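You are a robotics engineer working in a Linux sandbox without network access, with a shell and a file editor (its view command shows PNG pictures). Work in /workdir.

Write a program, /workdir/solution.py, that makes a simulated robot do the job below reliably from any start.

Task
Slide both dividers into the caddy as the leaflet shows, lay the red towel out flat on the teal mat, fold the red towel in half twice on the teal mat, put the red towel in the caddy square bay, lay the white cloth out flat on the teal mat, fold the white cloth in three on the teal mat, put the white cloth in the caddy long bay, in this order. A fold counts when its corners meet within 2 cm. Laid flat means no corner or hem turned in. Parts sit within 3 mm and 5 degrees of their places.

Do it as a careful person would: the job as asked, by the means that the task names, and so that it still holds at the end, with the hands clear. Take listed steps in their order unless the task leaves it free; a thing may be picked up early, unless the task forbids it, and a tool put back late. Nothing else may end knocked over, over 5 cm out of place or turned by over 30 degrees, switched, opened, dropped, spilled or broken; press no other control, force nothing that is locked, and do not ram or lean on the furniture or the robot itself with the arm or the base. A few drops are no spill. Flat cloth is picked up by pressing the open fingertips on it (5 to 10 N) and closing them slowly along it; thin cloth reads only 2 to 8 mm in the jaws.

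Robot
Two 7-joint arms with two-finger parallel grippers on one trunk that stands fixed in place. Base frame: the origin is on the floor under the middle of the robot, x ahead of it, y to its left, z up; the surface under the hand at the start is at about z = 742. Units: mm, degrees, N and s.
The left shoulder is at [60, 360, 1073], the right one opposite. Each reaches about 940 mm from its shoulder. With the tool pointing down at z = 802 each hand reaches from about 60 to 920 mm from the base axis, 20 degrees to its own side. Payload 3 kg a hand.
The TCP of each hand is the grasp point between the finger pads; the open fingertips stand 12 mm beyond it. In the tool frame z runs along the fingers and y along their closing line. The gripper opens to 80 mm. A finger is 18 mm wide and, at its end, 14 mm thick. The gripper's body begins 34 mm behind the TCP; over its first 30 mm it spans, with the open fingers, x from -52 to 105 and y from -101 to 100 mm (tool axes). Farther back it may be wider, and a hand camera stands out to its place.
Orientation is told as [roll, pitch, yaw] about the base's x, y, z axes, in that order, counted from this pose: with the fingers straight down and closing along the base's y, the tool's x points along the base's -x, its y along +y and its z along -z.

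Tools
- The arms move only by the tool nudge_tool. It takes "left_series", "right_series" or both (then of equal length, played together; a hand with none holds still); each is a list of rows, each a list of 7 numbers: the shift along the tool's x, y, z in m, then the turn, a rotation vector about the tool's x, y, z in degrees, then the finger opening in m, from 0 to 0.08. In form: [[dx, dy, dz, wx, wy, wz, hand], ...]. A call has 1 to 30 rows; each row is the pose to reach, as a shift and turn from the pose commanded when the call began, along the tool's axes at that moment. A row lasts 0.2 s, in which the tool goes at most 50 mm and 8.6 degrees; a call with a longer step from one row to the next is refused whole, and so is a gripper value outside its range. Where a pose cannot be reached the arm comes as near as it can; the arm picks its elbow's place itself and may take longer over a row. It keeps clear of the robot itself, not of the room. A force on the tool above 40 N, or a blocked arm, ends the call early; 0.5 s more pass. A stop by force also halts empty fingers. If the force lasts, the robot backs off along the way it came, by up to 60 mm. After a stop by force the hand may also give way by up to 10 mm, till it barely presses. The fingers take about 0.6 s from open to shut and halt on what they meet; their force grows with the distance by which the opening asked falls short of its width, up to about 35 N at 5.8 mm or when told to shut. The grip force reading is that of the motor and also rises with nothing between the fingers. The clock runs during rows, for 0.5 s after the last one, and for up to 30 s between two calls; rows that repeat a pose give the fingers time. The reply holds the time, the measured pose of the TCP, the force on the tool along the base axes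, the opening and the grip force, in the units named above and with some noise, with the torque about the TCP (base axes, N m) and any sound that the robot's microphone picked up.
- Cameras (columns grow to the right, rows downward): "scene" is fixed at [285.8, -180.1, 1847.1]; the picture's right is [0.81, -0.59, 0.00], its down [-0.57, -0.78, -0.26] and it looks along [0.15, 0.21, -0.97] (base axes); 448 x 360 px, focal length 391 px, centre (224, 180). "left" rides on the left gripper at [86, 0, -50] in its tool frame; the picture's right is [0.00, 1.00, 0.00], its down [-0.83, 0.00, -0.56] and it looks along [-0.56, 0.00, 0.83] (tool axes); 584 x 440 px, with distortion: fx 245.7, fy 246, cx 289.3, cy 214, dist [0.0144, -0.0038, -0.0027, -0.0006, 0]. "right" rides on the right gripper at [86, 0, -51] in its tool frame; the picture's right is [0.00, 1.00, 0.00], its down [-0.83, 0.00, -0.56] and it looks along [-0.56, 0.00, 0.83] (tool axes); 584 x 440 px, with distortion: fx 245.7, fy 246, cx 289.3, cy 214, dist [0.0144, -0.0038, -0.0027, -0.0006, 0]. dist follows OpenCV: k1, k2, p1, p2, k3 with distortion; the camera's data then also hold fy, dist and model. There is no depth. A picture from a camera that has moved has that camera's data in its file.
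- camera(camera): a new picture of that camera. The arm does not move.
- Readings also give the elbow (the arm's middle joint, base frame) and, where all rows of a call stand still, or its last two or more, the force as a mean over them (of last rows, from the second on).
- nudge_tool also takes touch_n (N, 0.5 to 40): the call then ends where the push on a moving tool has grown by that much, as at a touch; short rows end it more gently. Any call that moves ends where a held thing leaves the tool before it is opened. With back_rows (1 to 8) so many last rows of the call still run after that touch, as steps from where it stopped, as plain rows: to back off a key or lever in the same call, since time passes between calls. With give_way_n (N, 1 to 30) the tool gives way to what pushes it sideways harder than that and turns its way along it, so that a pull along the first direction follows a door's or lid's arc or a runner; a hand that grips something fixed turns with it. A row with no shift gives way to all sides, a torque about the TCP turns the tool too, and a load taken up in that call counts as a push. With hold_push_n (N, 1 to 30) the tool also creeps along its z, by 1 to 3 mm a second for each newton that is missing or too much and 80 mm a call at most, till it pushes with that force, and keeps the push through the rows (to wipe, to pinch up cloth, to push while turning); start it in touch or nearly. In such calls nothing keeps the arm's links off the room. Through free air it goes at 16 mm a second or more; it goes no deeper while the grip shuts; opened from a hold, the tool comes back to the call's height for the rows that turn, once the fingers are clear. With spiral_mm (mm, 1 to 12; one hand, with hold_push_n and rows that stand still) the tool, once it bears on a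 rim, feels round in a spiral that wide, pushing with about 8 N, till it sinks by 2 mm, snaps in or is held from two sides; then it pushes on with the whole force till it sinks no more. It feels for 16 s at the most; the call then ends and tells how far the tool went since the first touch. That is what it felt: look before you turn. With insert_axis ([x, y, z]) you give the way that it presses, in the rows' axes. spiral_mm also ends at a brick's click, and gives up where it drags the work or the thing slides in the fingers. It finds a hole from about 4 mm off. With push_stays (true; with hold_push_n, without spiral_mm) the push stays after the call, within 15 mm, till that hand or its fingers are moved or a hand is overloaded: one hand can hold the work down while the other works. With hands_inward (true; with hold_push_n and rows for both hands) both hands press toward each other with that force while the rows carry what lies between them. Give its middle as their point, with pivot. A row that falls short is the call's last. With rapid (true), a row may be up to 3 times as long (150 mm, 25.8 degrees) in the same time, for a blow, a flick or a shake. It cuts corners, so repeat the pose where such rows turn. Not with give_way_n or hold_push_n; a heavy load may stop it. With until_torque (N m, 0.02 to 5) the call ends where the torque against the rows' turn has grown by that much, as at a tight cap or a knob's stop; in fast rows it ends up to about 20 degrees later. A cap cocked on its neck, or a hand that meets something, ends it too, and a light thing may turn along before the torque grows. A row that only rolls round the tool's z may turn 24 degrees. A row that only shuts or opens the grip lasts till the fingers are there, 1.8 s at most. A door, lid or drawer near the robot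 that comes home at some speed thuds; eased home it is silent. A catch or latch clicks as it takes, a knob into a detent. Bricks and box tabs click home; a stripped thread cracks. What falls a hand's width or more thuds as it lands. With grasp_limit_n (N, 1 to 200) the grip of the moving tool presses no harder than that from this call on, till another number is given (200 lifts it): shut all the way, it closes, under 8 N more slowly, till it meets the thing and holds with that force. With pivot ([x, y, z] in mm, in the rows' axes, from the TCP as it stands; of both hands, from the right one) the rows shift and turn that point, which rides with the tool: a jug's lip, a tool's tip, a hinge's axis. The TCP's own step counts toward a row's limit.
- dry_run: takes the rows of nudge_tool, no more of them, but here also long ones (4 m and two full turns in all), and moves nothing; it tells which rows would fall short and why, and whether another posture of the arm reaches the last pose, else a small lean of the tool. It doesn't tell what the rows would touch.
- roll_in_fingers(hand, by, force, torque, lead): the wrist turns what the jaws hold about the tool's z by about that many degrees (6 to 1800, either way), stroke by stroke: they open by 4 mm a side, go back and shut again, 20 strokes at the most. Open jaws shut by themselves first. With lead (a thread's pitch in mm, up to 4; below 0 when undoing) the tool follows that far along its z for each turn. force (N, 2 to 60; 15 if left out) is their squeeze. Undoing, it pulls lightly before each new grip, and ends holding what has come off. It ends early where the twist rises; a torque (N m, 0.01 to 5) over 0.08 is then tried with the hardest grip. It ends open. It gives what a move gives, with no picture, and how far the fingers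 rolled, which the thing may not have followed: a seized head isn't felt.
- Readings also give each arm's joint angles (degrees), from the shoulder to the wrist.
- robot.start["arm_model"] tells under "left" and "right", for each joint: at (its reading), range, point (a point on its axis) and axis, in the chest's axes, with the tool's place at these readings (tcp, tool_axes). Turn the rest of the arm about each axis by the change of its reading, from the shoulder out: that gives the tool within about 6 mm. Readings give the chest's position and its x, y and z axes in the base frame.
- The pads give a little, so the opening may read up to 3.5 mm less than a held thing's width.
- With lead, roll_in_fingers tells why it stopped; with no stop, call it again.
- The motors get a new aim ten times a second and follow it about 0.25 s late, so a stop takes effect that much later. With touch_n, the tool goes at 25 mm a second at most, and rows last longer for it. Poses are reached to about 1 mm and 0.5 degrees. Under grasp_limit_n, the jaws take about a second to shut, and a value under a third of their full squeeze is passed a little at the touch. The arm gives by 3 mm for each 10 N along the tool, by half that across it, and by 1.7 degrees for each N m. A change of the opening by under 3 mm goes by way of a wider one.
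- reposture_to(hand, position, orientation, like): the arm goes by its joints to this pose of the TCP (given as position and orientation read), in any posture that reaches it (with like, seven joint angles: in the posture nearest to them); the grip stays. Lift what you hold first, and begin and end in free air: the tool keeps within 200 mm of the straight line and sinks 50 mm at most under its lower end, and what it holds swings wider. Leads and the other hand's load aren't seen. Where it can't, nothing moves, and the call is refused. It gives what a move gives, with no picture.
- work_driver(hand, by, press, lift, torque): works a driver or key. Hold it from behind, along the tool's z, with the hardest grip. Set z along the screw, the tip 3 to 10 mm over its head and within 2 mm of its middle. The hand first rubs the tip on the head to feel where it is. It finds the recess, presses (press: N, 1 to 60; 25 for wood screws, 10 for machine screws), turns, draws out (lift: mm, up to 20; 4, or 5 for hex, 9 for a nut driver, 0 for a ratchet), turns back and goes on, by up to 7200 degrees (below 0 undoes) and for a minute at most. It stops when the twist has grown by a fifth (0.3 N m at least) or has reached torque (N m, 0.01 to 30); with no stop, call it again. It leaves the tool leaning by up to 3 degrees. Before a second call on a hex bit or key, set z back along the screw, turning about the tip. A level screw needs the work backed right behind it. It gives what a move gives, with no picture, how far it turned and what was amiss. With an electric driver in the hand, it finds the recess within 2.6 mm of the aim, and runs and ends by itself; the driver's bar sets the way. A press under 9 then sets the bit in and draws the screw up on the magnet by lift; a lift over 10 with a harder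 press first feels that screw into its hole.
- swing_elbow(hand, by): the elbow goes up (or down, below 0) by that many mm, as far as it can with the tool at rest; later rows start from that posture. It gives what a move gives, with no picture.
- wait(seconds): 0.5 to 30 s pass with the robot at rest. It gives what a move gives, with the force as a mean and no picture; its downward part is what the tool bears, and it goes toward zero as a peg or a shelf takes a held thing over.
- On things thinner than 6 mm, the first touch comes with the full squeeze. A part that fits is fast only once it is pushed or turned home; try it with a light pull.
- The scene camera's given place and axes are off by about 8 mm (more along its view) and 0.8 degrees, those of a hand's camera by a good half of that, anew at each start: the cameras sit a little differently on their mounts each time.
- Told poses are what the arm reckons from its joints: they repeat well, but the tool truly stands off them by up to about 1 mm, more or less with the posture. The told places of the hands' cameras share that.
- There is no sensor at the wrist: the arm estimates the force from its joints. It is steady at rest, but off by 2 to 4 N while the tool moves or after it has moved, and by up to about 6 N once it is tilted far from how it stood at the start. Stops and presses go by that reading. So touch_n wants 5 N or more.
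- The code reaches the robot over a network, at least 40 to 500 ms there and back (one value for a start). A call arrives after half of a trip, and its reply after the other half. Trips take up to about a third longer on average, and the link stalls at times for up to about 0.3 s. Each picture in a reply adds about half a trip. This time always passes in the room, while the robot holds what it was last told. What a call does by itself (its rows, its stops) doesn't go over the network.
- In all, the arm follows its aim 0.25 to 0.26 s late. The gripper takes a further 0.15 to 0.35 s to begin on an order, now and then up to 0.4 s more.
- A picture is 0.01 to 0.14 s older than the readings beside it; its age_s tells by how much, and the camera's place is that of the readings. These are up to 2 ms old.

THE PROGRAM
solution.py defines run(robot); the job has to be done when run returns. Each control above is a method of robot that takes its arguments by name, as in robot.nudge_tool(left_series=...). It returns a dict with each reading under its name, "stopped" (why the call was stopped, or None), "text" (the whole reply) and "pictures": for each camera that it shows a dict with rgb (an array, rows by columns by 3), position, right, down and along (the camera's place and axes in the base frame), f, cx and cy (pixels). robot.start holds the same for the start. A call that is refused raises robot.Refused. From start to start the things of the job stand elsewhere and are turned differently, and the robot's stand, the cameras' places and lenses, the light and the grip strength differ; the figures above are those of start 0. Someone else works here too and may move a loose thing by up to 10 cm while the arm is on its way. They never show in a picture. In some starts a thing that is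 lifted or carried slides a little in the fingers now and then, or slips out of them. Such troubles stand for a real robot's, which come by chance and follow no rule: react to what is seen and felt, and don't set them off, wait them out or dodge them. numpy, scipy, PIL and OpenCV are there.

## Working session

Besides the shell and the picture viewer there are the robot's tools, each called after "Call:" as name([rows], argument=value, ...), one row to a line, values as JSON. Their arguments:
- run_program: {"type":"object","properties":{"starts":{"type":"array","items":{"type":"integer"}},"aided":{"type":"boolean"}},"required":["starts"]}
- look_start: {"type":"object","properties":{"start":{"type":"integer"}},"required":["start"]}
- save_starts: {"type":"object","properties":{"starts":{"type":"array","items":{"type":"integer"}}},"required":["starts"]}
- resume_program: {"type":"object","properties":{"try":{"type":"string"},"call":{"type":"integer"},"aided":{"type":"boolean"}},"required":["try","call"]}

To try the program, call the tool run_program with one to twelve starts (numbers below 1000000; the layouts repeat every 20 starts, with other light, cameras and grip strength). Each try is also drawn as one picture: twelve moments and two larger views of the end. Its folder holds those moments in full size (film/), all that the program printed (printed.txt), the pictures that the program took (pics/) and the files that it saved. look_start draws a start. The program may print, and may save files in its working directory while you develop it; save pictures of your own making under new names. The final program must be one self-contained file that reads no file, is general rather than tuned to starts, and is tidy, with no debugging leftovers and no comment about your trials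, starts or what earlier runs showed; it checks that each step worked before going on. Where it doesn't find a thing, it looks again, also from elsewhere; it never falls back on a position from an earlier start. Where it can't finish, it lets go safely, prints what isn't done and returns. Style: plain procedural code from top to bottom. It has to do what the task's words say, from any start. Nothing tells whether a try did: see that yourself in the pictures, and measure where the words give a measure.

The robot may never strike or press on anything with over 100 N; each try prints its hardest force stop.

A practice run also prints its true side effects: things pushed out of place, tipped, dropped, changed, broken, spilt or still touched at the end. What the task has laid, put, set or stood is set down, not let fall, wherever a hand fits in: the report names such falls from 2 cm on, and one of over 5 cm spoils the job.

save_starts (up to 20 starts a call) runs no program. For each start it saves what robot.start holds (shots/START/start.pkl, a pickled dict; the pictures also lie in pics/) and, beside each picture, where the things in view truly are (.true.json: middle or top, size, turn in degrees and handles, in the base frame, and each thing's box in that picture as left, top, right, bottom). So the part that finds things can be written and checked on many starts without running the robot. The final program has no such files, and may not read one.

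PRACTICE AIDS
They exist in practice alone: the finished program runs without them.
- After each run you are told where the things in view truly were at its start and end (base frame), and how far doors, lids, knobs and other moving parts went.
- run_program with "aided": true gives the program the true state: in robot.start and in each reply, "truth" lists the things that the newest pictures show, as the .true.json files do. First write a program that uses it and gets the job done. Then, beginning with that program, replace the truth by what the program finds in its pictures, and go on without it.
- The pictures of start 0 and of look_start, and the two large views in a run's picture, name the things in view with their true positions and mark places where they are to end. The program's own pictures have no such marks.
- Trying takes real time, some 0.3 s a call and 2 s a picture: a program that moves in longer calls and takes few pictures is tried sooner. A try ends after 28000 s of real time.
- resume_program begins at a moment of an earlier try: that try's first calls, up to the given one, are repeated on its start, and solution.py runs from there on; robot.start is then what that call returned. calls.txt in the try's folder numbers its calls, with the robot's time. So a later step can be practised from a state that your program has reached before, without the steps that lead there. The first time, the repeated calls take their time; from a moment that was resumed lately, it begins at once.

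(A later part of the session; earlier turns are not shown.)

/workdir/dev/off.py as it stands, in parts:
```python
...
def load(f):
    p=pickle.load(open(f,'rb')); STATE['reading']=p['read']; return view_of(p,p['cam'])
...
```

Call:
run_program(starts=[0,1,2,3,4,5,6,7,8,9,10,11], aided=true)

```text
start 0: the program ran to its end; ended at 171 s after 61 calls; force stops 6, the hardest at 40 N; side effects: none; picture: runs/013_start0/film.png
truly, at the start (base frame, mm): long divider middle [510.0, 476.0, 769.0], turned -90.0 degrees; short divider middle [510.0, 417.0, 769.0], turned -90.0 degrees; red towel middle [449.0, 309.0, 756.0], its own corners [[382.0, 377.0, 753.0], [386.0, 242.0, 742.0], [508.0, 230.0, 749.0], [533.0, 359.0, 741.0]], 31% lying open; teal mat top [525.0, 40.0, 742.0], turned -90.0 degrees; caddy square bay top [457.0, -232.0, 744.0], turned -90.0 degrees; white cloth middle [624.0, 300.0, 755.0], its own corners [[575.0, 381.0, 741.0], [577.0, 242.0, 741.0], [705.0, 211.0, 741.0], [681.0, 391.0, 741.0]], 36% lying open; caddy long bay top [510.0, -382.0, 744.0], turned -90.0 degrees; caddy middle [510.0, -295.0, 760.0], turned -90.0 degrees; leaflet middle [883.0, -29.0, 873.0], turned -98.0 degrees
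truly, at the end (base frame, mm): long divider middle [510.0, 476.0, 769.0], turned -90.0 degrees; short divider middle [510.0, 417.0, 769.0], turned -90.0 degrees; red towel middle [432.0, 28.0, 745.0], its own corners [[273.0, 107.0, 726.0], [437.0, -24.0, 746.0], [563.0, -1.0, 747.0], [499.0, 181.0, 743.0]], 82% lying open; teal mat top [525.0, 40.0, 742.0], turned -90.0 degrees; caddy square bay top [457.0, -232.0, 744.0], turned -90.0 degrees; white cloth middle [624.0, 300.0, 755.0], its own corners [[575.0, 381.0, 741.0], [577.0, 242.0, 741.0], [705.0, 211.0, 741.0], [681.0, 391.0, 741.0]], 36% lying open; caddy long bay top [510.0, -382.0, 744.0], turned -90.0 degrees; caddy middle [510.0, -295.0, 760.0], turned -90.0 degrees; leaflet middle [883.0, -29.0, 873.0], turned -98.0 degrees

start 1: the program ran to its end; ended at 179 s after 62 calls; force stops 0; side effects: none; picture: runs/013_start1/film.png
truly, at the start (base frame, mm): long divider middle [510.0, 476.0, 769.0], turned -90.0 degrees; short divider middle [510.0, 417.0, 769.0], turned -90.0 degrees; red towel middle [449.0, 310.0, 756.0], its own corners [[382.0, 377.0, 753.0], [386.0, 243.0, 742.0], [508.0, 230.0, 749.0], [533.0, 359.0, 741.0]], 31% lying open; teal mat top [525.0, 40.0, 742.0], turned -90.0 degrees; caddy square bay top [458.0, -232.0, 744.0], turned -90.0 degrees; white cloth middle [624.0, 300.0, 755.0], its own corners [[575.0, 381.0, 741.0], [577.0, 242.0, 741.0], [705.0, 212.0, 741.0], [681.0, 391.0, 741.0]], 36% lying open; caddy long bay top [510.0, -382.0, 744.0], turned -90.0 degrees; caddy middle [510.0, -295.0, 760.0], turned -90.0 degrees; leaflet middle [869.0, -161.0, 873.0], turned -82.0 degrees; stock carton middle [915.0, 500.0, 795.0], turned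 -94.0 degrees
truly, at the end (base frame, mm): long divider middle [510.0, 476.0, 769.0], turned -90.0 degrees; short divider middle [510.0, 417.0, 769.0], turned -90.0 degrees; red towel middle [449.0, 310.0, 756.0], its own corners [[382.0, 377.0, 753.0], [386.0, 243.0, 742.0], [508.0, 230.0, 749.0], [533.0, 359.0, 741.0]], 31% lying open; teal mat top [525.0, 40.0, 742.0], turned -90.0 degrees; caddy square bay top [458.0, -232.0, 744.0], turned -90.0 degrees; white cloth middle [620.0, 81.0, 744.0], its own corners [[613.0, 262.0, 741.0], [554.0, 141.0, 745.0], [618.0, -98.0, 743.0], [785.0, 89.0, 741.0]], 84% lying open; caddy long bay top [510.0, -382.0, 744.0], turned -90.0 degrees; leaflet middle [869.0, -161.0, 873.0], turned -82.0 degrees; caddy middle [510.0, -295.0, 760.0], turned -90.0 degrees

start 2: the program ran to its end; ended at 149 s after 59 calls; force stops 4, the hardest at 40 N; side effects: none; picture: runs/013_start2/film.png
truly, at the start (base frame, mm): long divider middle [510.0, 476.0, 769.0], turned -90.0 degrees; short divider middle [510.0, 417.0, 769.0], turned -90.0 degrees; red towel middle [449.0, 310.0, 756.0], its own corners [[382.0, 377.0, 753.0], [386.0, 243.0, 742.0], [508.0, 230.0, 749.0], [533.0, 359.0, 741.0]], 31% lying open; teal mat top [525.0, 40.0, 742.0], turned -90.0 degrees; caddy square bay top [458.0, -232.0, 744.0], turned -90.0 degrees; white cloth middle [624.0, 300.0, 755.0], its own corners [[575.0, 381.0, 741.0], [577.0, 242.0, 741.0], [705.0, 212.0, 741.0], [681.0, 391.0, 741.0]], 36% lying open; caddy long bay top [510.0, -382.0, 744.0], turned -90.0 degrees; caddy middle [510.0, -295.0, 760.0], turned -90.0 degrees
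truly, at the end (base frame, mm): long divider middle [510.0, 476.0, 769.0], turned -90.0 degrees; short divider middle [510.0, 417.0, 769.0], turned -90.0 degrees; red towel middle [453.0, 17.0, 751.0], its own corners [[322.0, 95.0, 745.0], [443.0, -39.0, 743.0], [512.0, 24.0, 743.0], [516.0, 136.0, 743.0]], 55% lying open; teal mat top [525.0, 40.0, 742.0], turned -90.0 degrees; caddy square bay top [458.0, -232.0, 744.0], turned -90.0 degrees; white cloth middle [624.0, 300.0, 755.0], its own corners [[575.0, 381.0, 741.0], [577.0, 242.0, 741.0], [705.0, 212.0, 741.0], [681.0, 391.0, 741.0]], 36% lying open; caddy long bay top [510.0, -382.0, 744.0], turned -90.0 degrees; caddy middle [510.0, -295.0, 760.0], turned -90.0 degrees; leaflet middle [861.0, 28.0, 873.0], turned -104.0 degrees

start 3: the program crashed; ended at 32 s after 13 calls; force stops 0; side effects: none; picture: runs/013_start3/film.png
truly, at the start (base frame, mm): long divider middle [510.0, 476.0, 769.0], turned -90.0 degrees; short divider middle [510.0, 417.0, 769.0], turned -90.0 degrees; red towel middle [449.0, 309.0, 756.0], its own corners [[382.0, 377.0, 753.0], [386.0, 242.0, 742.0], [508.0, 230.0, 749.0], [533.0, 359.0, 741.0]], 31% lying open; teal mat top [525.0, 40.0, 742.0], turned -90.0 degrees; caddy square bay top [457.0, -232.0, 744.0], turned -90.0 degrees; white cloth middle [624.0, 300.0, 755.0], its own corners [[575.0, 381.0, 741.0], [577.0, 242.0, 741.0], [705.0, 211.0, 741.0], [681.0, 391.0, 741.0]], 36% lying open; caddy long bay top [510.0, -382.0, 744.0], turned -90.0 degrees; caddy middle [510.0, -295.0, 760.0], turned -90.0 degrees; leaflet middle [865.0, 2.0, 873.0], turned -102.0 degrees; stock carton middle [915.0, 500.0, 795.0], turned -94.0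 degrees
truly, at the end (base frame, mm): long divider middle [510.0, 476.0, 769.0], turned -90.0 degrees; short divider middle [510.0, 417.0, 769.0], turned -90.0 degrees; red towel middle [449.0, 309.0, 756.0], its own corners [[382.0, 377.0, 753.0], [386.0, 242.0, 742.0], [508.0, 230.0, 749.0], [533.0, 359.0, 741.0]], 31% lying open; teal mat top [525.0, 40.0, 742.0], turned -90.0 degrees; caddy square bay top [457.0, -232.0, 744.0], turned -90.0 degrees; white cloth middle [624.0, 91.0, 745.0], its own corners [[644.0, 265.0, 741.0], [550.0, 157.0, 743.0], [608.0, -88.0, 743.0], [787.0, 89.0, 741.0]], 81% lying open; caddy long bay top [510.0, -382.0, 744.0], turned -90.0 degrees; leaflet middle [865.0, 2.0, 873.0], turned -102.0 degrees; caddy middle [510.0, -295.0, 760.0], turned -90.0 degrees
Traceback (most recent call last):
  File "solution.py", line 1285, in run
    stand_aside(other(h)); go({h:(over_mat(part[0],80),turned(-45*SIDE[h]),0.0)}); r2=np.random.default_rng(v)
                                           ~~~~^^^
IndexError: list index out of range

start 4: the program ran to its end; ended at 159 s after 59 calls; force stops 1, the hardest at 40 N; side effects: none; picture: runs/013_start4/film.png
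truly, at the start (base frame, mm): long divider middle [510.0, 476.0, 769.0], turned -90.0 degrees; short divider middle [510.0, 417.0, 769.0], turned -90.0 degrees; red towel middle [449.0, 310.0, 756.0], its own corners [[382.0, 377.0, 753.0], [386.0, 243.0, 742.0], [508.0, 230.0, 749.0], [533.0, 359.0, 741.0]], 31% lying open; teal mat top [525.0, 40.0, 742.0], turned -90.0 degrees; caddy square bay top [458.0, -232.0, 744.0], turned -90.0 degrees; white cloth middle [624.0, 300.0, 755.0], its own corners [[575.0, 381.0, 741.0], [577.0, 242.0, 741.0], [705.0, 212.0, 741.0], [681.0, 391.0, 741.0]], 36% lying open; caddy long bay top [510.0, -382.0, 744.0], turned -90.0 degrees; caddy middle [510.0, -295.0, 760.0], turned -90.0 degrees
truly, at the end (base frame, mm): long divider middle [510.0, 476.0, 769.0], turned -90.0 degrees; short divider middle [510.0, 417.0, 769.0], turned -90.0 degrees; red towel middle [387.0, 45.0, 756.0], its own corners [[300.0, 111.0, 747.0], [348.0, -22.0, 742.0], [447.0, -26.0, 743.0], [487.0, 89.0, 743.0]], 35% lying open; teal mat top [525.0, 40.0, 742.0], turned -90.0 degrees; caddy square bay top [458.0, -232.0, 744.0], turned -90.0 degrees; white cloth middle [624.0, 300.0, 755.0], its own corners [[575.0, 381.0, 741.0], [576.0, 242.0, 741.0], [705.0, 212.0, 741.0], [681.0, 391.0, 741.0]], 36% lying open; caddy long bay top [510.0, -382.0, 744.0], turned -90.0 degrees; caddy middle [510.0, -295.0, 760.0], turned -90.0 degrees

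start 5: the program ran to its end; ended at 165 s after 62 calls; force stops 0; side effects: none; picture: runs/013_start5/film.png
truly, at the start (base frame, mm): long divider middle [510.0, 476.0, 769.0], turned -90.0 degrees; short divider middle [510.0, 417.0, 769.0], turned -90.0 degrees; red towel middle [449.0, 310.0, 756.0], its own corners [[382.0, 377.0, 753.0], [386.0, 243.0, 742.0], [508.0, 230.0, 749.0], [533.0, 359.0, 741.0]], 31% lying open; teal mat top [525.0, 40.0, 742.0], turned -90.0 degrees; caddy square bay top [458.0, -232.0, 744.0], turned -90.0 degrees; white cloth middle [624.0, 300.0, 755.0], its own corners [[575.0, 381.0, 741.0], [577.0, 242.0, 741.0], [705.0, 212.0, 741.0], [681.0, 391.0, 741.0]], 36% lying open; caddy long bay top [510.0, -382.0, 744.0], turned -90.0 degrees; caddy middle [510.0, -295.0, 760.0], turned -90.0 degrees; leaflet middle [880.0, 42.0, 873.0], turned -87.0 degrees
truly, at the end (base frame, mm): long divider middle [510.0, 476.0, 769.0], turned -90.0 degrees; short divider middle [510.0, 417.0, 769.0], turned -90.0 degrees; red towel middle [449.0, 310.0, 756.0], its own corners [[382.0, 377.0, 753.0], [386.0, 243.0, 742.0], [508.0, 230.0, 749.0], [533.0, 359.0, 741.0]], 31% lying open; teal mat top [525.0, 40.0, 742.0], turned -90.0 degrees; caddy square bay top [458.0, -232.0, 744.0], turned -90.0 degrees; white cloth middle [624.0, 88.0, 745.0], its own corners [[664.0, 248.0, 741.0], [548.0, 154.0, 743.0], [611.0, -90.0, 743.0], [780.0, 101.0, 741.0]], 77% lying open; leaflet middle [880.0, 42.0, 873.0], turned -87.0 degrees; caddy middle [510.0, -295.0, 760.0], turned -90.0 degrees

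start 6: the program ran to its end; ended at 152 s after 60 calls; force stops 0; side effects: none; picture: runs/013_start6/film.png
truly, at the start (base frame, mm): long divider middle [510.0, 476.0, 769.0], turned -90.0 degrees; short divider middle [510.0, 417.0, 769.0], turned -90.0 degrees; red towel middle [449.0, 309.0, 756.0], its own corners [[382.0, 377.0, 753.0], [386.0, 242.0, 742.0], [508.0, 230.0, 749.0], [533.0, 359.0, 741.0]], 31% lying open; teal mat top [525.0, 40.0, 742.0], turned -90.0 degrees; caddy square bay top [457.0, -232.0, 744.0], turned -90.0 degrees; white cloth middle [624.0, 300.0, 755.0], its own corners [[575.0, 381.0, 741.0], [577.0, 242.0, 741.0], [705.0, 211.0, 741.0], [681.0, 391.0, 741.0]], 36% lying open; caddy long bay top [510.0, -382.0, 744.0], turned -90.0 degrees; leaflet middle [825.0, 55.0, 873.0], turned -90.0 degrees; caddy middle [510.0, -295.0, 760.0], turned -90.0 degrees
truly, at the end (base frame, mm): long divider middle [510.0, 476.0, 769.0], turned -90.0 degrees; short divider middle [510.0, 417.0, 769.0], turned -90.0 degrees; red towel middle [428.0, 332.0, 749.0], its own corners [[348.0, 409.0, 751.0], [335.0, 289.0, 742.0], [484.0, 242.0, 745.0], [542.0, 347.0, 741.0]], 42% lying open; teal mat top [525.0, 40.0, 742.0], turned -90.0 degrees; white cloth middle [624.0, 300.0, 755.0], its own corners [[575.0, 381.0, 741.0], [577.0, 242.0, 741.0], [705.0, 211.0, 741.0], [681.0, 391.0, 741.0]], 36% lying open; leaflet middle [825.0, 55.0, 873.0], turned -90.0 degrees

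start 7: the program crashed; ended at 43 s after 17 calls; force stops 0; side effects: none; picture: runs/013_start7/film.png
truly, at the start (base frame, mm): long divider middle [510.0, 476.0, 769.0], turned -90.0 degrees; short divider middle [510.0, 417.0, 769.0], turned -90.0 degrees; red towel middle [449.0, 309.0, 756.0], its own corners [[382.0, 377.0, 753.0], [386.0, 242.0, 742.0], [508.0, 230.0, 749.0], [533.0, 359.0, 741.0]], 31% lying open; teal mat top [525.0, 40.0, 742.0], turned -90.0 degrees; caddy square bay top [457.0, -232.0, 744.0], turned -90.0 degrees; white cloth middle [624.0, 300.0, 755.0], its own corners [[575.0, 381.0, 741.0], [577.0, 242.0, 741.0], [705.0, 211.0, 741.0], [681.0, 391.0, 741.0]], 36% lying open; caddy long bay top [510.0, -382.0, 744.0], turned -90.0 degrees; caddy middle [510.0, -295.0, 760.0], turned -90.0 degrees; leaflet middle [831.0, -100.0, 873.0], turned -90.0 degrees
truly, at the end (base frame, mm): long divider middle [510.0, 476.0, 769.0], turned -90.0 degrees; short divider middle [510.0, 417.0, 769.0], turned -90.0 degrees; red towel middle [449.0, 309.0, 756.0], its own corners [[382.0, 377.0, 753.0], [386.0, 242.0, 742.0], [508.0, 230.0, 749.0], [533.0, 359.0, 741.0]], 31% lying open; teal mat top [525.0, 40.0, 742.0], turned -90.0 degrees; caddy square bay top [457.0, -232.0, 744.0], turned -90.0 degrees; white cloth middle [620.0, 90.0, 747.0], its own corners [[665.0, 247.0, 741.0], [545.0, 156.0, 743.0], [607.0, -90.0, 743.0], [743.0, 123.0, 741.0]], 71% lying open; caddy long bay top [510.0, -382.0, 744.0], turned -90.0 degrees; leaflet middle [831.0, -100.0, 873.0], turned -90.0 degrees; caddy middle [510.0, -295.0, 760.0], turned -90.0 degrees
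Traceback (most recent call last):
  File "solution.py", line 1285, in run
    stand_aside(other(h)); go({h:(over_mat(part[0],80),turned(-45*SIDE[h]),0.0)}); r2=np.random.default_rng(v)
                                           ~~~~^^^
IndexError: list index out of range

start 8: the program ran to its end; ended at 177 s after 60 calls; force stops 0; side effects: none; picture: runs/013_start8/film.png
truly, at the start (base frame, mm): long divider middle [510.0, 476.0, 769.0], turned -90.0 degrees; short divider middle [510.0, 417.0, 769.0], turned -90.0 degrees; red towel middle [449.0, 310.0, 756.0], its own corners [[382.0, 377.0, 753.0], [386.0, 243.0, 742.0], [508.0, 230.0, 749.0], [533.0, 359.0, 741.0]], 31% lying open; teal mat top [525.0, 40.0, 742.0], turned -90.0 degrees; caddy square bay top [458.0, -232.0, 744.0], turned -90.0 degrees; white cloth middle [624.0, 300.0, 755.0], its own corners [[575.0, 381.0, 741.0], [577.0, 242.0, 741.0], [705.0, 212.0, 741.0], [681.0, 391.0, 741.0]], 36% lying open; caddy long bay top [510.0, -382.0, 744.0], turned -90.0 degrees; caddy middle [510.0, -295.0, 760.0], turned -90.0 degrees
truly, at the end (base frame, mm): long divider middle [510.0, 476.0, 769.0], turned -90.0 degrees; short divider middle [510.0, 417.0, 769.0], turned -90.0 degrees; red towel middle [421.0, 327.0, 749.0], its own corners [[341.0, 417.0, 745.0], [322.0, 302.0, 742.0], [367.0, 231.0, 744.0], [569.0, 347.0, 741.0]], 51% lying open; teal mat top [525.0, 40.0, 742.0], turned -90.0 degrees; caddy square bay top [458.0, -232.0, 744.0], turned -90.0 degrees; white cloth middle [624.0, 300.0, 755.0], its own corners [[575.0, 381.0, 741.0], [577.0, 242.0, 741.0], [705.0, 212.0, 741.0], [681.0, 391.0, 741.0]], 36% lying open; caddy long bay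 top [510.0, -382.0, 744.0], turned -90.0 degrees

start 9: the program ran to its end; ended at 170 s after 62 calls; force stops 0; side effects: none; picture: runs/013_start9/film.png
truly, at the start (base frame, mm): long divider middle [510.0, 476.0, 769.0], turned -90.0 degrees; short divider middle [510.0, 417.0, 769.0], turned -90.0 degrees; red towel middle [449.0, 309.0, 756.0], its own corners [[382.0, 377.0, 753.0], [386.0, 242.0, 742.0], [508.0, 230.0, 749.0], [533.0, 359.0, 741.0]], 31% lying open; teal mat top [525.0, 40.0, 742.0], turned -90.0 degrees; caddy square bay top [457.0, -232.0, 744.0], turned -90.0 degrees; white cloth middle [624.0, 300.0, 755.0], its own corners [[575.0, 381.0, 741.0], [577.0, 242.0, 741.0], [705.0, 211.0, 741.0], [681.0, 391.0, 741.0]], 36% lying open; caddy long bay top [510.0, -382.0, 744.0], turned -90.0 degrees; leaflet middle [867.0, -61.0, 873.0], turned -94.0 degrees; caddy middle [510.0, -295.0, 760.0], turned -90.0 degrees
truly, at the end (base frame, mm): long divider middle [510.0, 476.0, 769.0], turned -90.0 degrees; short divider middle [510.0, 417.0, 769.0], turned -90.0 degrees; red towel middle [449.0, 309.0, 756.0], its own corners [[382.0, 377.0, 753.0], [386.0, 242.0, 742.0], [508.0, 230.0, 749.0], [533.0, 359.0, 741.0]], 31% lying open; teal mat top [525.0, 40.0, 742.0], turned -90.0 degrees; caddy square bay top [457.0, -232.0, 744.0], turned -90.0 degrees; white cloth middle [621.0, 89.0, 745.0], its own corners [[630.0, 268.0, 741.0], [550.0, 153.0, 743.0], [607.0, -91.0, 743.0], [784.0, 91.0, 741.0]], 83% lying open; caddy long bay top [510.0, -382.0, 744.0], turned -90.0 degrees; leaflet middle [867.0, -61.0, 873.0], turned -94.0 degrees; caddy middle [510.0, -295.0, 760.0], turned -90.0 degrees

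start 10: the program ran to its end; ended at 165 s after 59 calls; force stops 1, the hardest at 40 N; side effects: none; picture: runs/013_start10/film.png
truly, at the start (base frame, mm): long divider middle [510.0, 476.0, 769.0], turned -90.0 degrees; short divider middle [510.0, 417.0, 769.0], turned -90.0 degrees; red towel middle [449.0, 309.0, 756.0], its own corners [[382.0, 377.0, 753.0], [386.0, 242.0, 742.0], [508.0, 230.0, 749.0], [533.0, 359.0, 741.0]], 31% lying open; teal mat top [525.0, 40.0, 742.0], turned -90.0 degrees; caddy square bay top [457.0, -232.0, 744.0], turned -90.0 degrees; white cloth middle [624.0, 300.0, 755.0], its own corners [[575.0, 381.0, 741.0], [577.0, 242.0, 741.0], [705.0, 211.0, 741.0], [681.0, 391.0, 741.0]], 36% lying open; caddy long bay top [510.0, -382.0, 744.0], turned -90.0 degrees; caddy middle [510.0, -295.0, 760.0], turned -90.0 degrees; stock carton middle [915.0, 500.0, 795.0], turned -94.0 degrees
truly, at the end (base frame, mm): long divider middle [510.0, 476.0, 769.0], turned -90.0 degrees; short divider middle [510.0, 417.0, 769.0], turned -90.0 degrees; red towel middle [514.0, 38.0, 747.0], its own corners [[402.0, 144.0, 747.0], [470.0, 61.0, 743.0], [598.0, -108.0, 743.0], [619.0, 138.0, 743.0]], 66% lying open; teal mat top [525.0, 40.0, 742.0], turned -90.0 degrees; caddy square bay top [457.0, -232.0, 744.0], turned -90.0 degrees; white cloth middle [623.0, 295.0, 754.0], its own corners [[575.0, 385.0, 741.0], [585.0, 226.0, 741.0], [706.0, 209.0, 741.0], [681.0, 391.0, 741.0]], 39% lying open; caddy long bay top [510.0, -382.0, 744.0], turned -90.0 degrees; caddy middle [510.0, -295.0, 760.0], turned -90.0 degrees; leaflet middle [810.0, -96.0, 873.0], turned -100.0 degrees

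start 11: the program ran to its end; ended at 88 s after 34 calls; force stops 0; side effects: none; picture: runs/013_start11/film.png
truly, at the start (base frame, mm): long divider middle [510.0, 476.0, 769.0], turned -90.0 degrees; short divider middle [510.0, 417.0, 769.0], turned -90.0 degrees; red towel middle [449.0, 310.0, 756.0], its own corners [[382.0, 377.0, 753.0], [386.0, 243.0, 742.0], [508.0, 230.0, 749.0], [533.0, 359.0, 741.0]], 31% lying open; teal mat top [525.0, 40.0, 742.0], turned -90.0 degrees; caddy square bay top [458.0, -232.0, 744.0], turned -90.0 degrees; white cloth middle [624.0, 300.0, 755.0], its own corners [[575.0, 381.0, 741.0], [577.0, 242.0, 741.0], [705.0, 212.0, 741.0], [681.0, 391.0, 741.0]], 36% lying open; caddy long bay top [510.0, -382.0, 744.0], turned -90.0 degrees; caddy middle [510.0, -295.0, 760.0], turned -90.0 degrees
truly, at the end (base frame, mm): long divider middle [510.0, 476.0, 769.0], turned -90.0 degrees; short divider middle [510.0, 417.0, 769.0], turned -90.0 degrees; red towel middle [449.0, 310.0, 756.0], its own corners [[382.0, 377.0, 753.0], [386.0, 243.0, 742.0], [508.0, 230.0, 749.0], [533.0, 359.0, 741.0]], 31% lying open; teal mat top [525.0, 40.0, 742.0], turned -90.0 degrees; caddy square bay top [458.0, -232.0, 744.0], turned -90.0 degrees; white cloth middle [636.0, 267.0, 748.0], its own corners [[586.0, 396.0, 741.0], [575.0, 240.0, 744.0], [670.0, 107.0, 743.0], [770.0, 341.0, 741.0]], 66% lying open; caddy long bay top [510.0, -382.0, 744.0], turned -90.0 degrees; leaflet middle [816.0, -131.0, 873.0], turned -101.0 degrees; stock carton middle [915.0, 500.0, 795.0], turned -94.0 degrees
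```

```bash
cd /workdir; cat runs/013_*/log.txt | grep "] S " | awk '{n[$3 $4]++; if($NF!=0) j[$3 $4]++} END{for(k in n) print k,n[k],j[k]+0}'; for s in 0 2 4 10; do echo == $s; grep -E "] S |JOLT|raised" runs/013_start$s/log.txt | awk '$NF!=0' | cut -c1-110; done; echo; grep "] S " runs/013_start0/log.txt | cut -d' ' -f3- | tr '\n' '|'; grep -h raised runs/013_start{0,2,4,6,8,10}/log.txt; S=250 C=6 PACK=1 python3 dev/sheet.py 13 0 2 4 6 8 10 1 3 5 7 9 11
```

```text
rl 66 11
wl 36 0
rr 66 1
wr 36 0
== 0
[16|43] raised 1.6
[38|92] S r l 458 69 0 40 6 0 755.4 2.3 9
[54|141] S r l 447 115 -45 40 9 0 755.5 3.4 4
[65|169] S r l 445 -3 -90 40 9 0 755.5 3.5 9
[70|183] S r l 401 15 -45 40 6 0 755.9 -0.3 8
[75|194] S r l 455 65 0 40 9 0 755.8 -0.3 4
[87|222] S r l 485 71 -90 0 6 0 755.6 1.7 9
== 2
[16|40] raised 2.2
[48|123] S r l 373 18 0 0 9 0 756.5 0.0 3
[64|163] S r l 379 -16 0 0 9 1 758.0 3.5 4
[72|182] S r l 427 3 0 40 9 0 756.3 0.4 10
[128|293] S r r 379 -16 90 0 9 1 758.0 0.9 4
== 4
[20|55] raised 2.5
[65|167] S r l 437 -68 -45 40 3 0 755.1 -1.0 9
== 10
[18|53] raised 1.9
[79|221] S r l 527 29 0 0 9 1 757.6 -0.2 10

r l 458 69 0 40 6 0 755.4 2.3 9|r l 470 -39 -90 0 3 0 755.4 2.1 0|r l 493 -20 -90 40 6 2 756.6 4.1 0|r l 447 115 -45 40 9 0 755.5 3.4 4|r l 473 72 -45 40 6 2 756.9 4.9 0|r l 445 -3 -90 40 9 0 755.5 3.5 9|r l 401 15 -45 40 6 0 755.9 -0.3 8|r l 455 65 0 40 9 0 755.8 -0.3 4|r l 363 46 -90 40 3 0 755.5 1.7 0|r l 485 71 -90 0 6 0 755.6 1.7 9|r l 464 -26 -45 0 3 0 755.3 2.5 0|r r 458 69 90 40 6 0 755.9 4.5 0|r r 470 -39 0 0 3 0 756.0 2.7 0|r r 493 -20 0 40 6 2 757.4 4.3 0|r r 447 115 45 40 9 0 756.3 7.3 0|r r 473 72 45 40 6 2 757.2 4.4 0|r r 445 -3 0 40 9 0 756.8 6.8 0|r r 401 15 45 40 6 0 755.8 3.4 0|r r 455 65 90 40 9 0 755.8 6.9 0|r r 363 46 0 40 3 0 756.1 3.4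 0|r r 485 71 0 0 6 0 756.1 5.7 0|r r 464 -26 45 0 3 0 756.1 2.5 0|[16|43] raised 1.6
[16|40] raised 2.2
[20|55] raised 2.5
[20|52] raised 0.0
[21|54] raised 0.0
[18|53] raised 1.9
```

View /workdir/v/a.png

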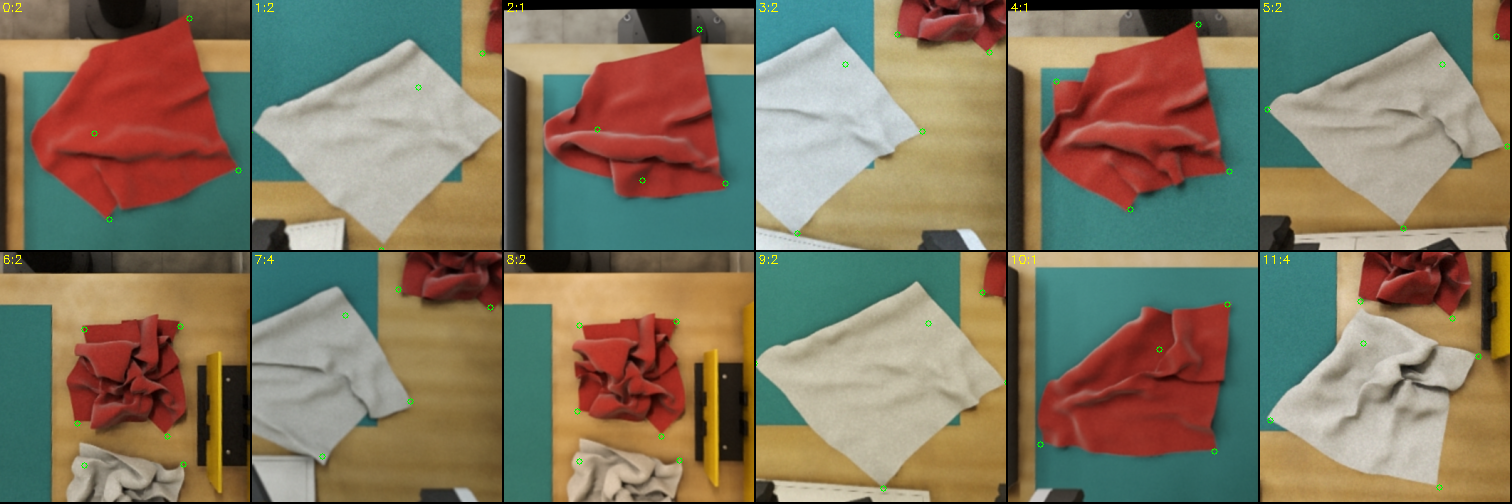

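```bash
cd /workdir; cat runs/013_start{0,2,4,10}/log.txt | grep "] S r l" | awk '{k="tilt" $10; n[k]++; if($NF!=0) j[k]++; k="push" $9; n[k]++; if($NF!=0) j[k]++; k="w" $8; n[k]++; if($NF!=0) j[k]++; k="yaw" $7; n[k]++; if($NF!=0) j[k]++; k=($11>759?"thick":"thin"); n[k]++; if($NF!=0) j[k]++} END{for(k in n) print k,n[k],j[k]+0}' | sort | tr '\n' '|'; echo; cat runs/013_start{1,5,9}/log.txt | grep "] S w l" | cut -d' ' -f5- | tr '\n' '|'; python3 - <<'E'
import pickle
p=pickle.load(open('/workdir/shots/0/start.pkl','rb')) if __import__('os').path.exists('/workdir/shots/0/start.pkl') else None
m=p['arm_model']
for h in m:
    if h in('left','right'):
        for j in m[h]['joints'] if 'joints' in m[h] else []: print(h,j)
E
```

```text
push3 16 1|push6 16 3|push9 12 7|thick 7 0|thin 37 11|tilt0 27 9|tilt1 6 2|tilt2 11 0|w0 16 4|w40 28 7|yaw-45 13 3|yaw-90 11 2|yaw0 20 6|
633 63 -45 40 9 2 756.7 8.0 0|608 115 -90 0 9 2 756.4 6.3 0|607 12 -90 0 9 0 755.3 6.4 0|637 103 -90 40 3 0 755.5 1.2 0|649 88 -45 40 3 0 755.5 2.5 0|635 12 0 40 9 0 755.6 6.8 0|655 69 0 0 6 2 756.6 5.6 0|613 -15 -90 0 3 0 755.3 3.1 0|575 72 0 0 6 0 755.9 5.2 0|646 152 0 0 6 0 755.4 4.2 0|627 36 -90 40 3 0 755.6 1.4 0|626 26 0 40 3 2 757.1 2.1 0|623 102 -45 40 6 0 755.6 4.4 0|604 169 0 0 3 0 755.9 2.4 0|585 85 -45 0 3 0 755.9 2.1 0|623 -22 -90 0 3 2 757.1 2.3 0|664 30 -90 40 9 0 755.6 6.4 0|645 11 -90 0 3 2 756.9 2.3 0|653 92 -90 40 9 2 756.7 8.6 0|643 34 -90 0 6 0 755.7 5.8 0|621 59 -45 40 6 0 755.6 4.8 0|600 109 0 40 9 0 755.7 6.9 0|647 14 -45 40 9 0 755.9 7.9 0|593 121 -90 40 9 2 757.0 7.3 0|556 137 -45 40 9 2 757.5 7.7 0|612 169 0 40 9 2 757.0 9.5 0|624 -12 -90 0 9 0 755.7 7.3 0|618 116 0 0 9 0 755.7 7.3 0|563 137 0 0 3 2 757.0 2.8 0|559 128 -90 40 6 2 757.5 6.5 0|622 149 0 0 9 1 757.6 6.6 0|580 62 0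 0 6 1 758.0 5.5 0|575 93 0 0 6 2 756.9 3.2 0|
```

```bash
cd /workdir
python3 - <<'E'
import json,glob,numpy as np
for s in range(20):
    f=glob.glob(f'/workdir/shots/{s}/pics/*scene.true.json')
    if not f: continue
    t=json.load(open(f[0])); t=t if isinstance(t,list) else t.get('things',t)
    for o in t:
        if o['name']=='leaflet':
            if s==0: print(o)
            c=np.array(o['centre'][:2]); a=np.radians(o['yaw']); u=np.array([np.cos(a),np.sin(a)]); v=np.array([-u[1],u[0]]); L,W=o['size'][:2]
            print(s,[np.round(c+k*u*L/2-v*W/2).astype(int).tolist() for k in (-1,1)],end=' ')
E
sed -n '/^def carry/,/^def draw_out/p' dev/p60_cloth.py | head -5
```

```text
{'name': 'leaflet', 'centre': [883.0, -29.0, 873.0], 'size': [420.0, 193.0, 265.0], 'yaw': -98.0, 'tilt': 0, 'foot_top_z': [740.0, 1005.0], 'box': [292, 7, 448, 200]}
0 [[817, 192], [758, -224]] 1 [[744, 34], [803, -382]] 3 [[814, 227], [727, -183]] 5 [[773, 247], [795, -173]] 6 [[728, 265], [728, -155]] 7 [[734, 110], [734, -310]] 9 [[785, 155], [756, -264]] 12 [[803, 215], [744, -201]] 13 [[739, 94], [695, -324]] 14 [[792, 135], [756, -284]] 15 [[777, 216], [733, -202]] 18 [[747, 133], [688, -283]] 19 [[816, 185], [816, -235]] def carry(goals, step=24.0, rest=0):
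    """Move with cloth in the fingers."""
    paths = route(goals, step, rest)
    for _ in range(3):
        why = play(paths)
```

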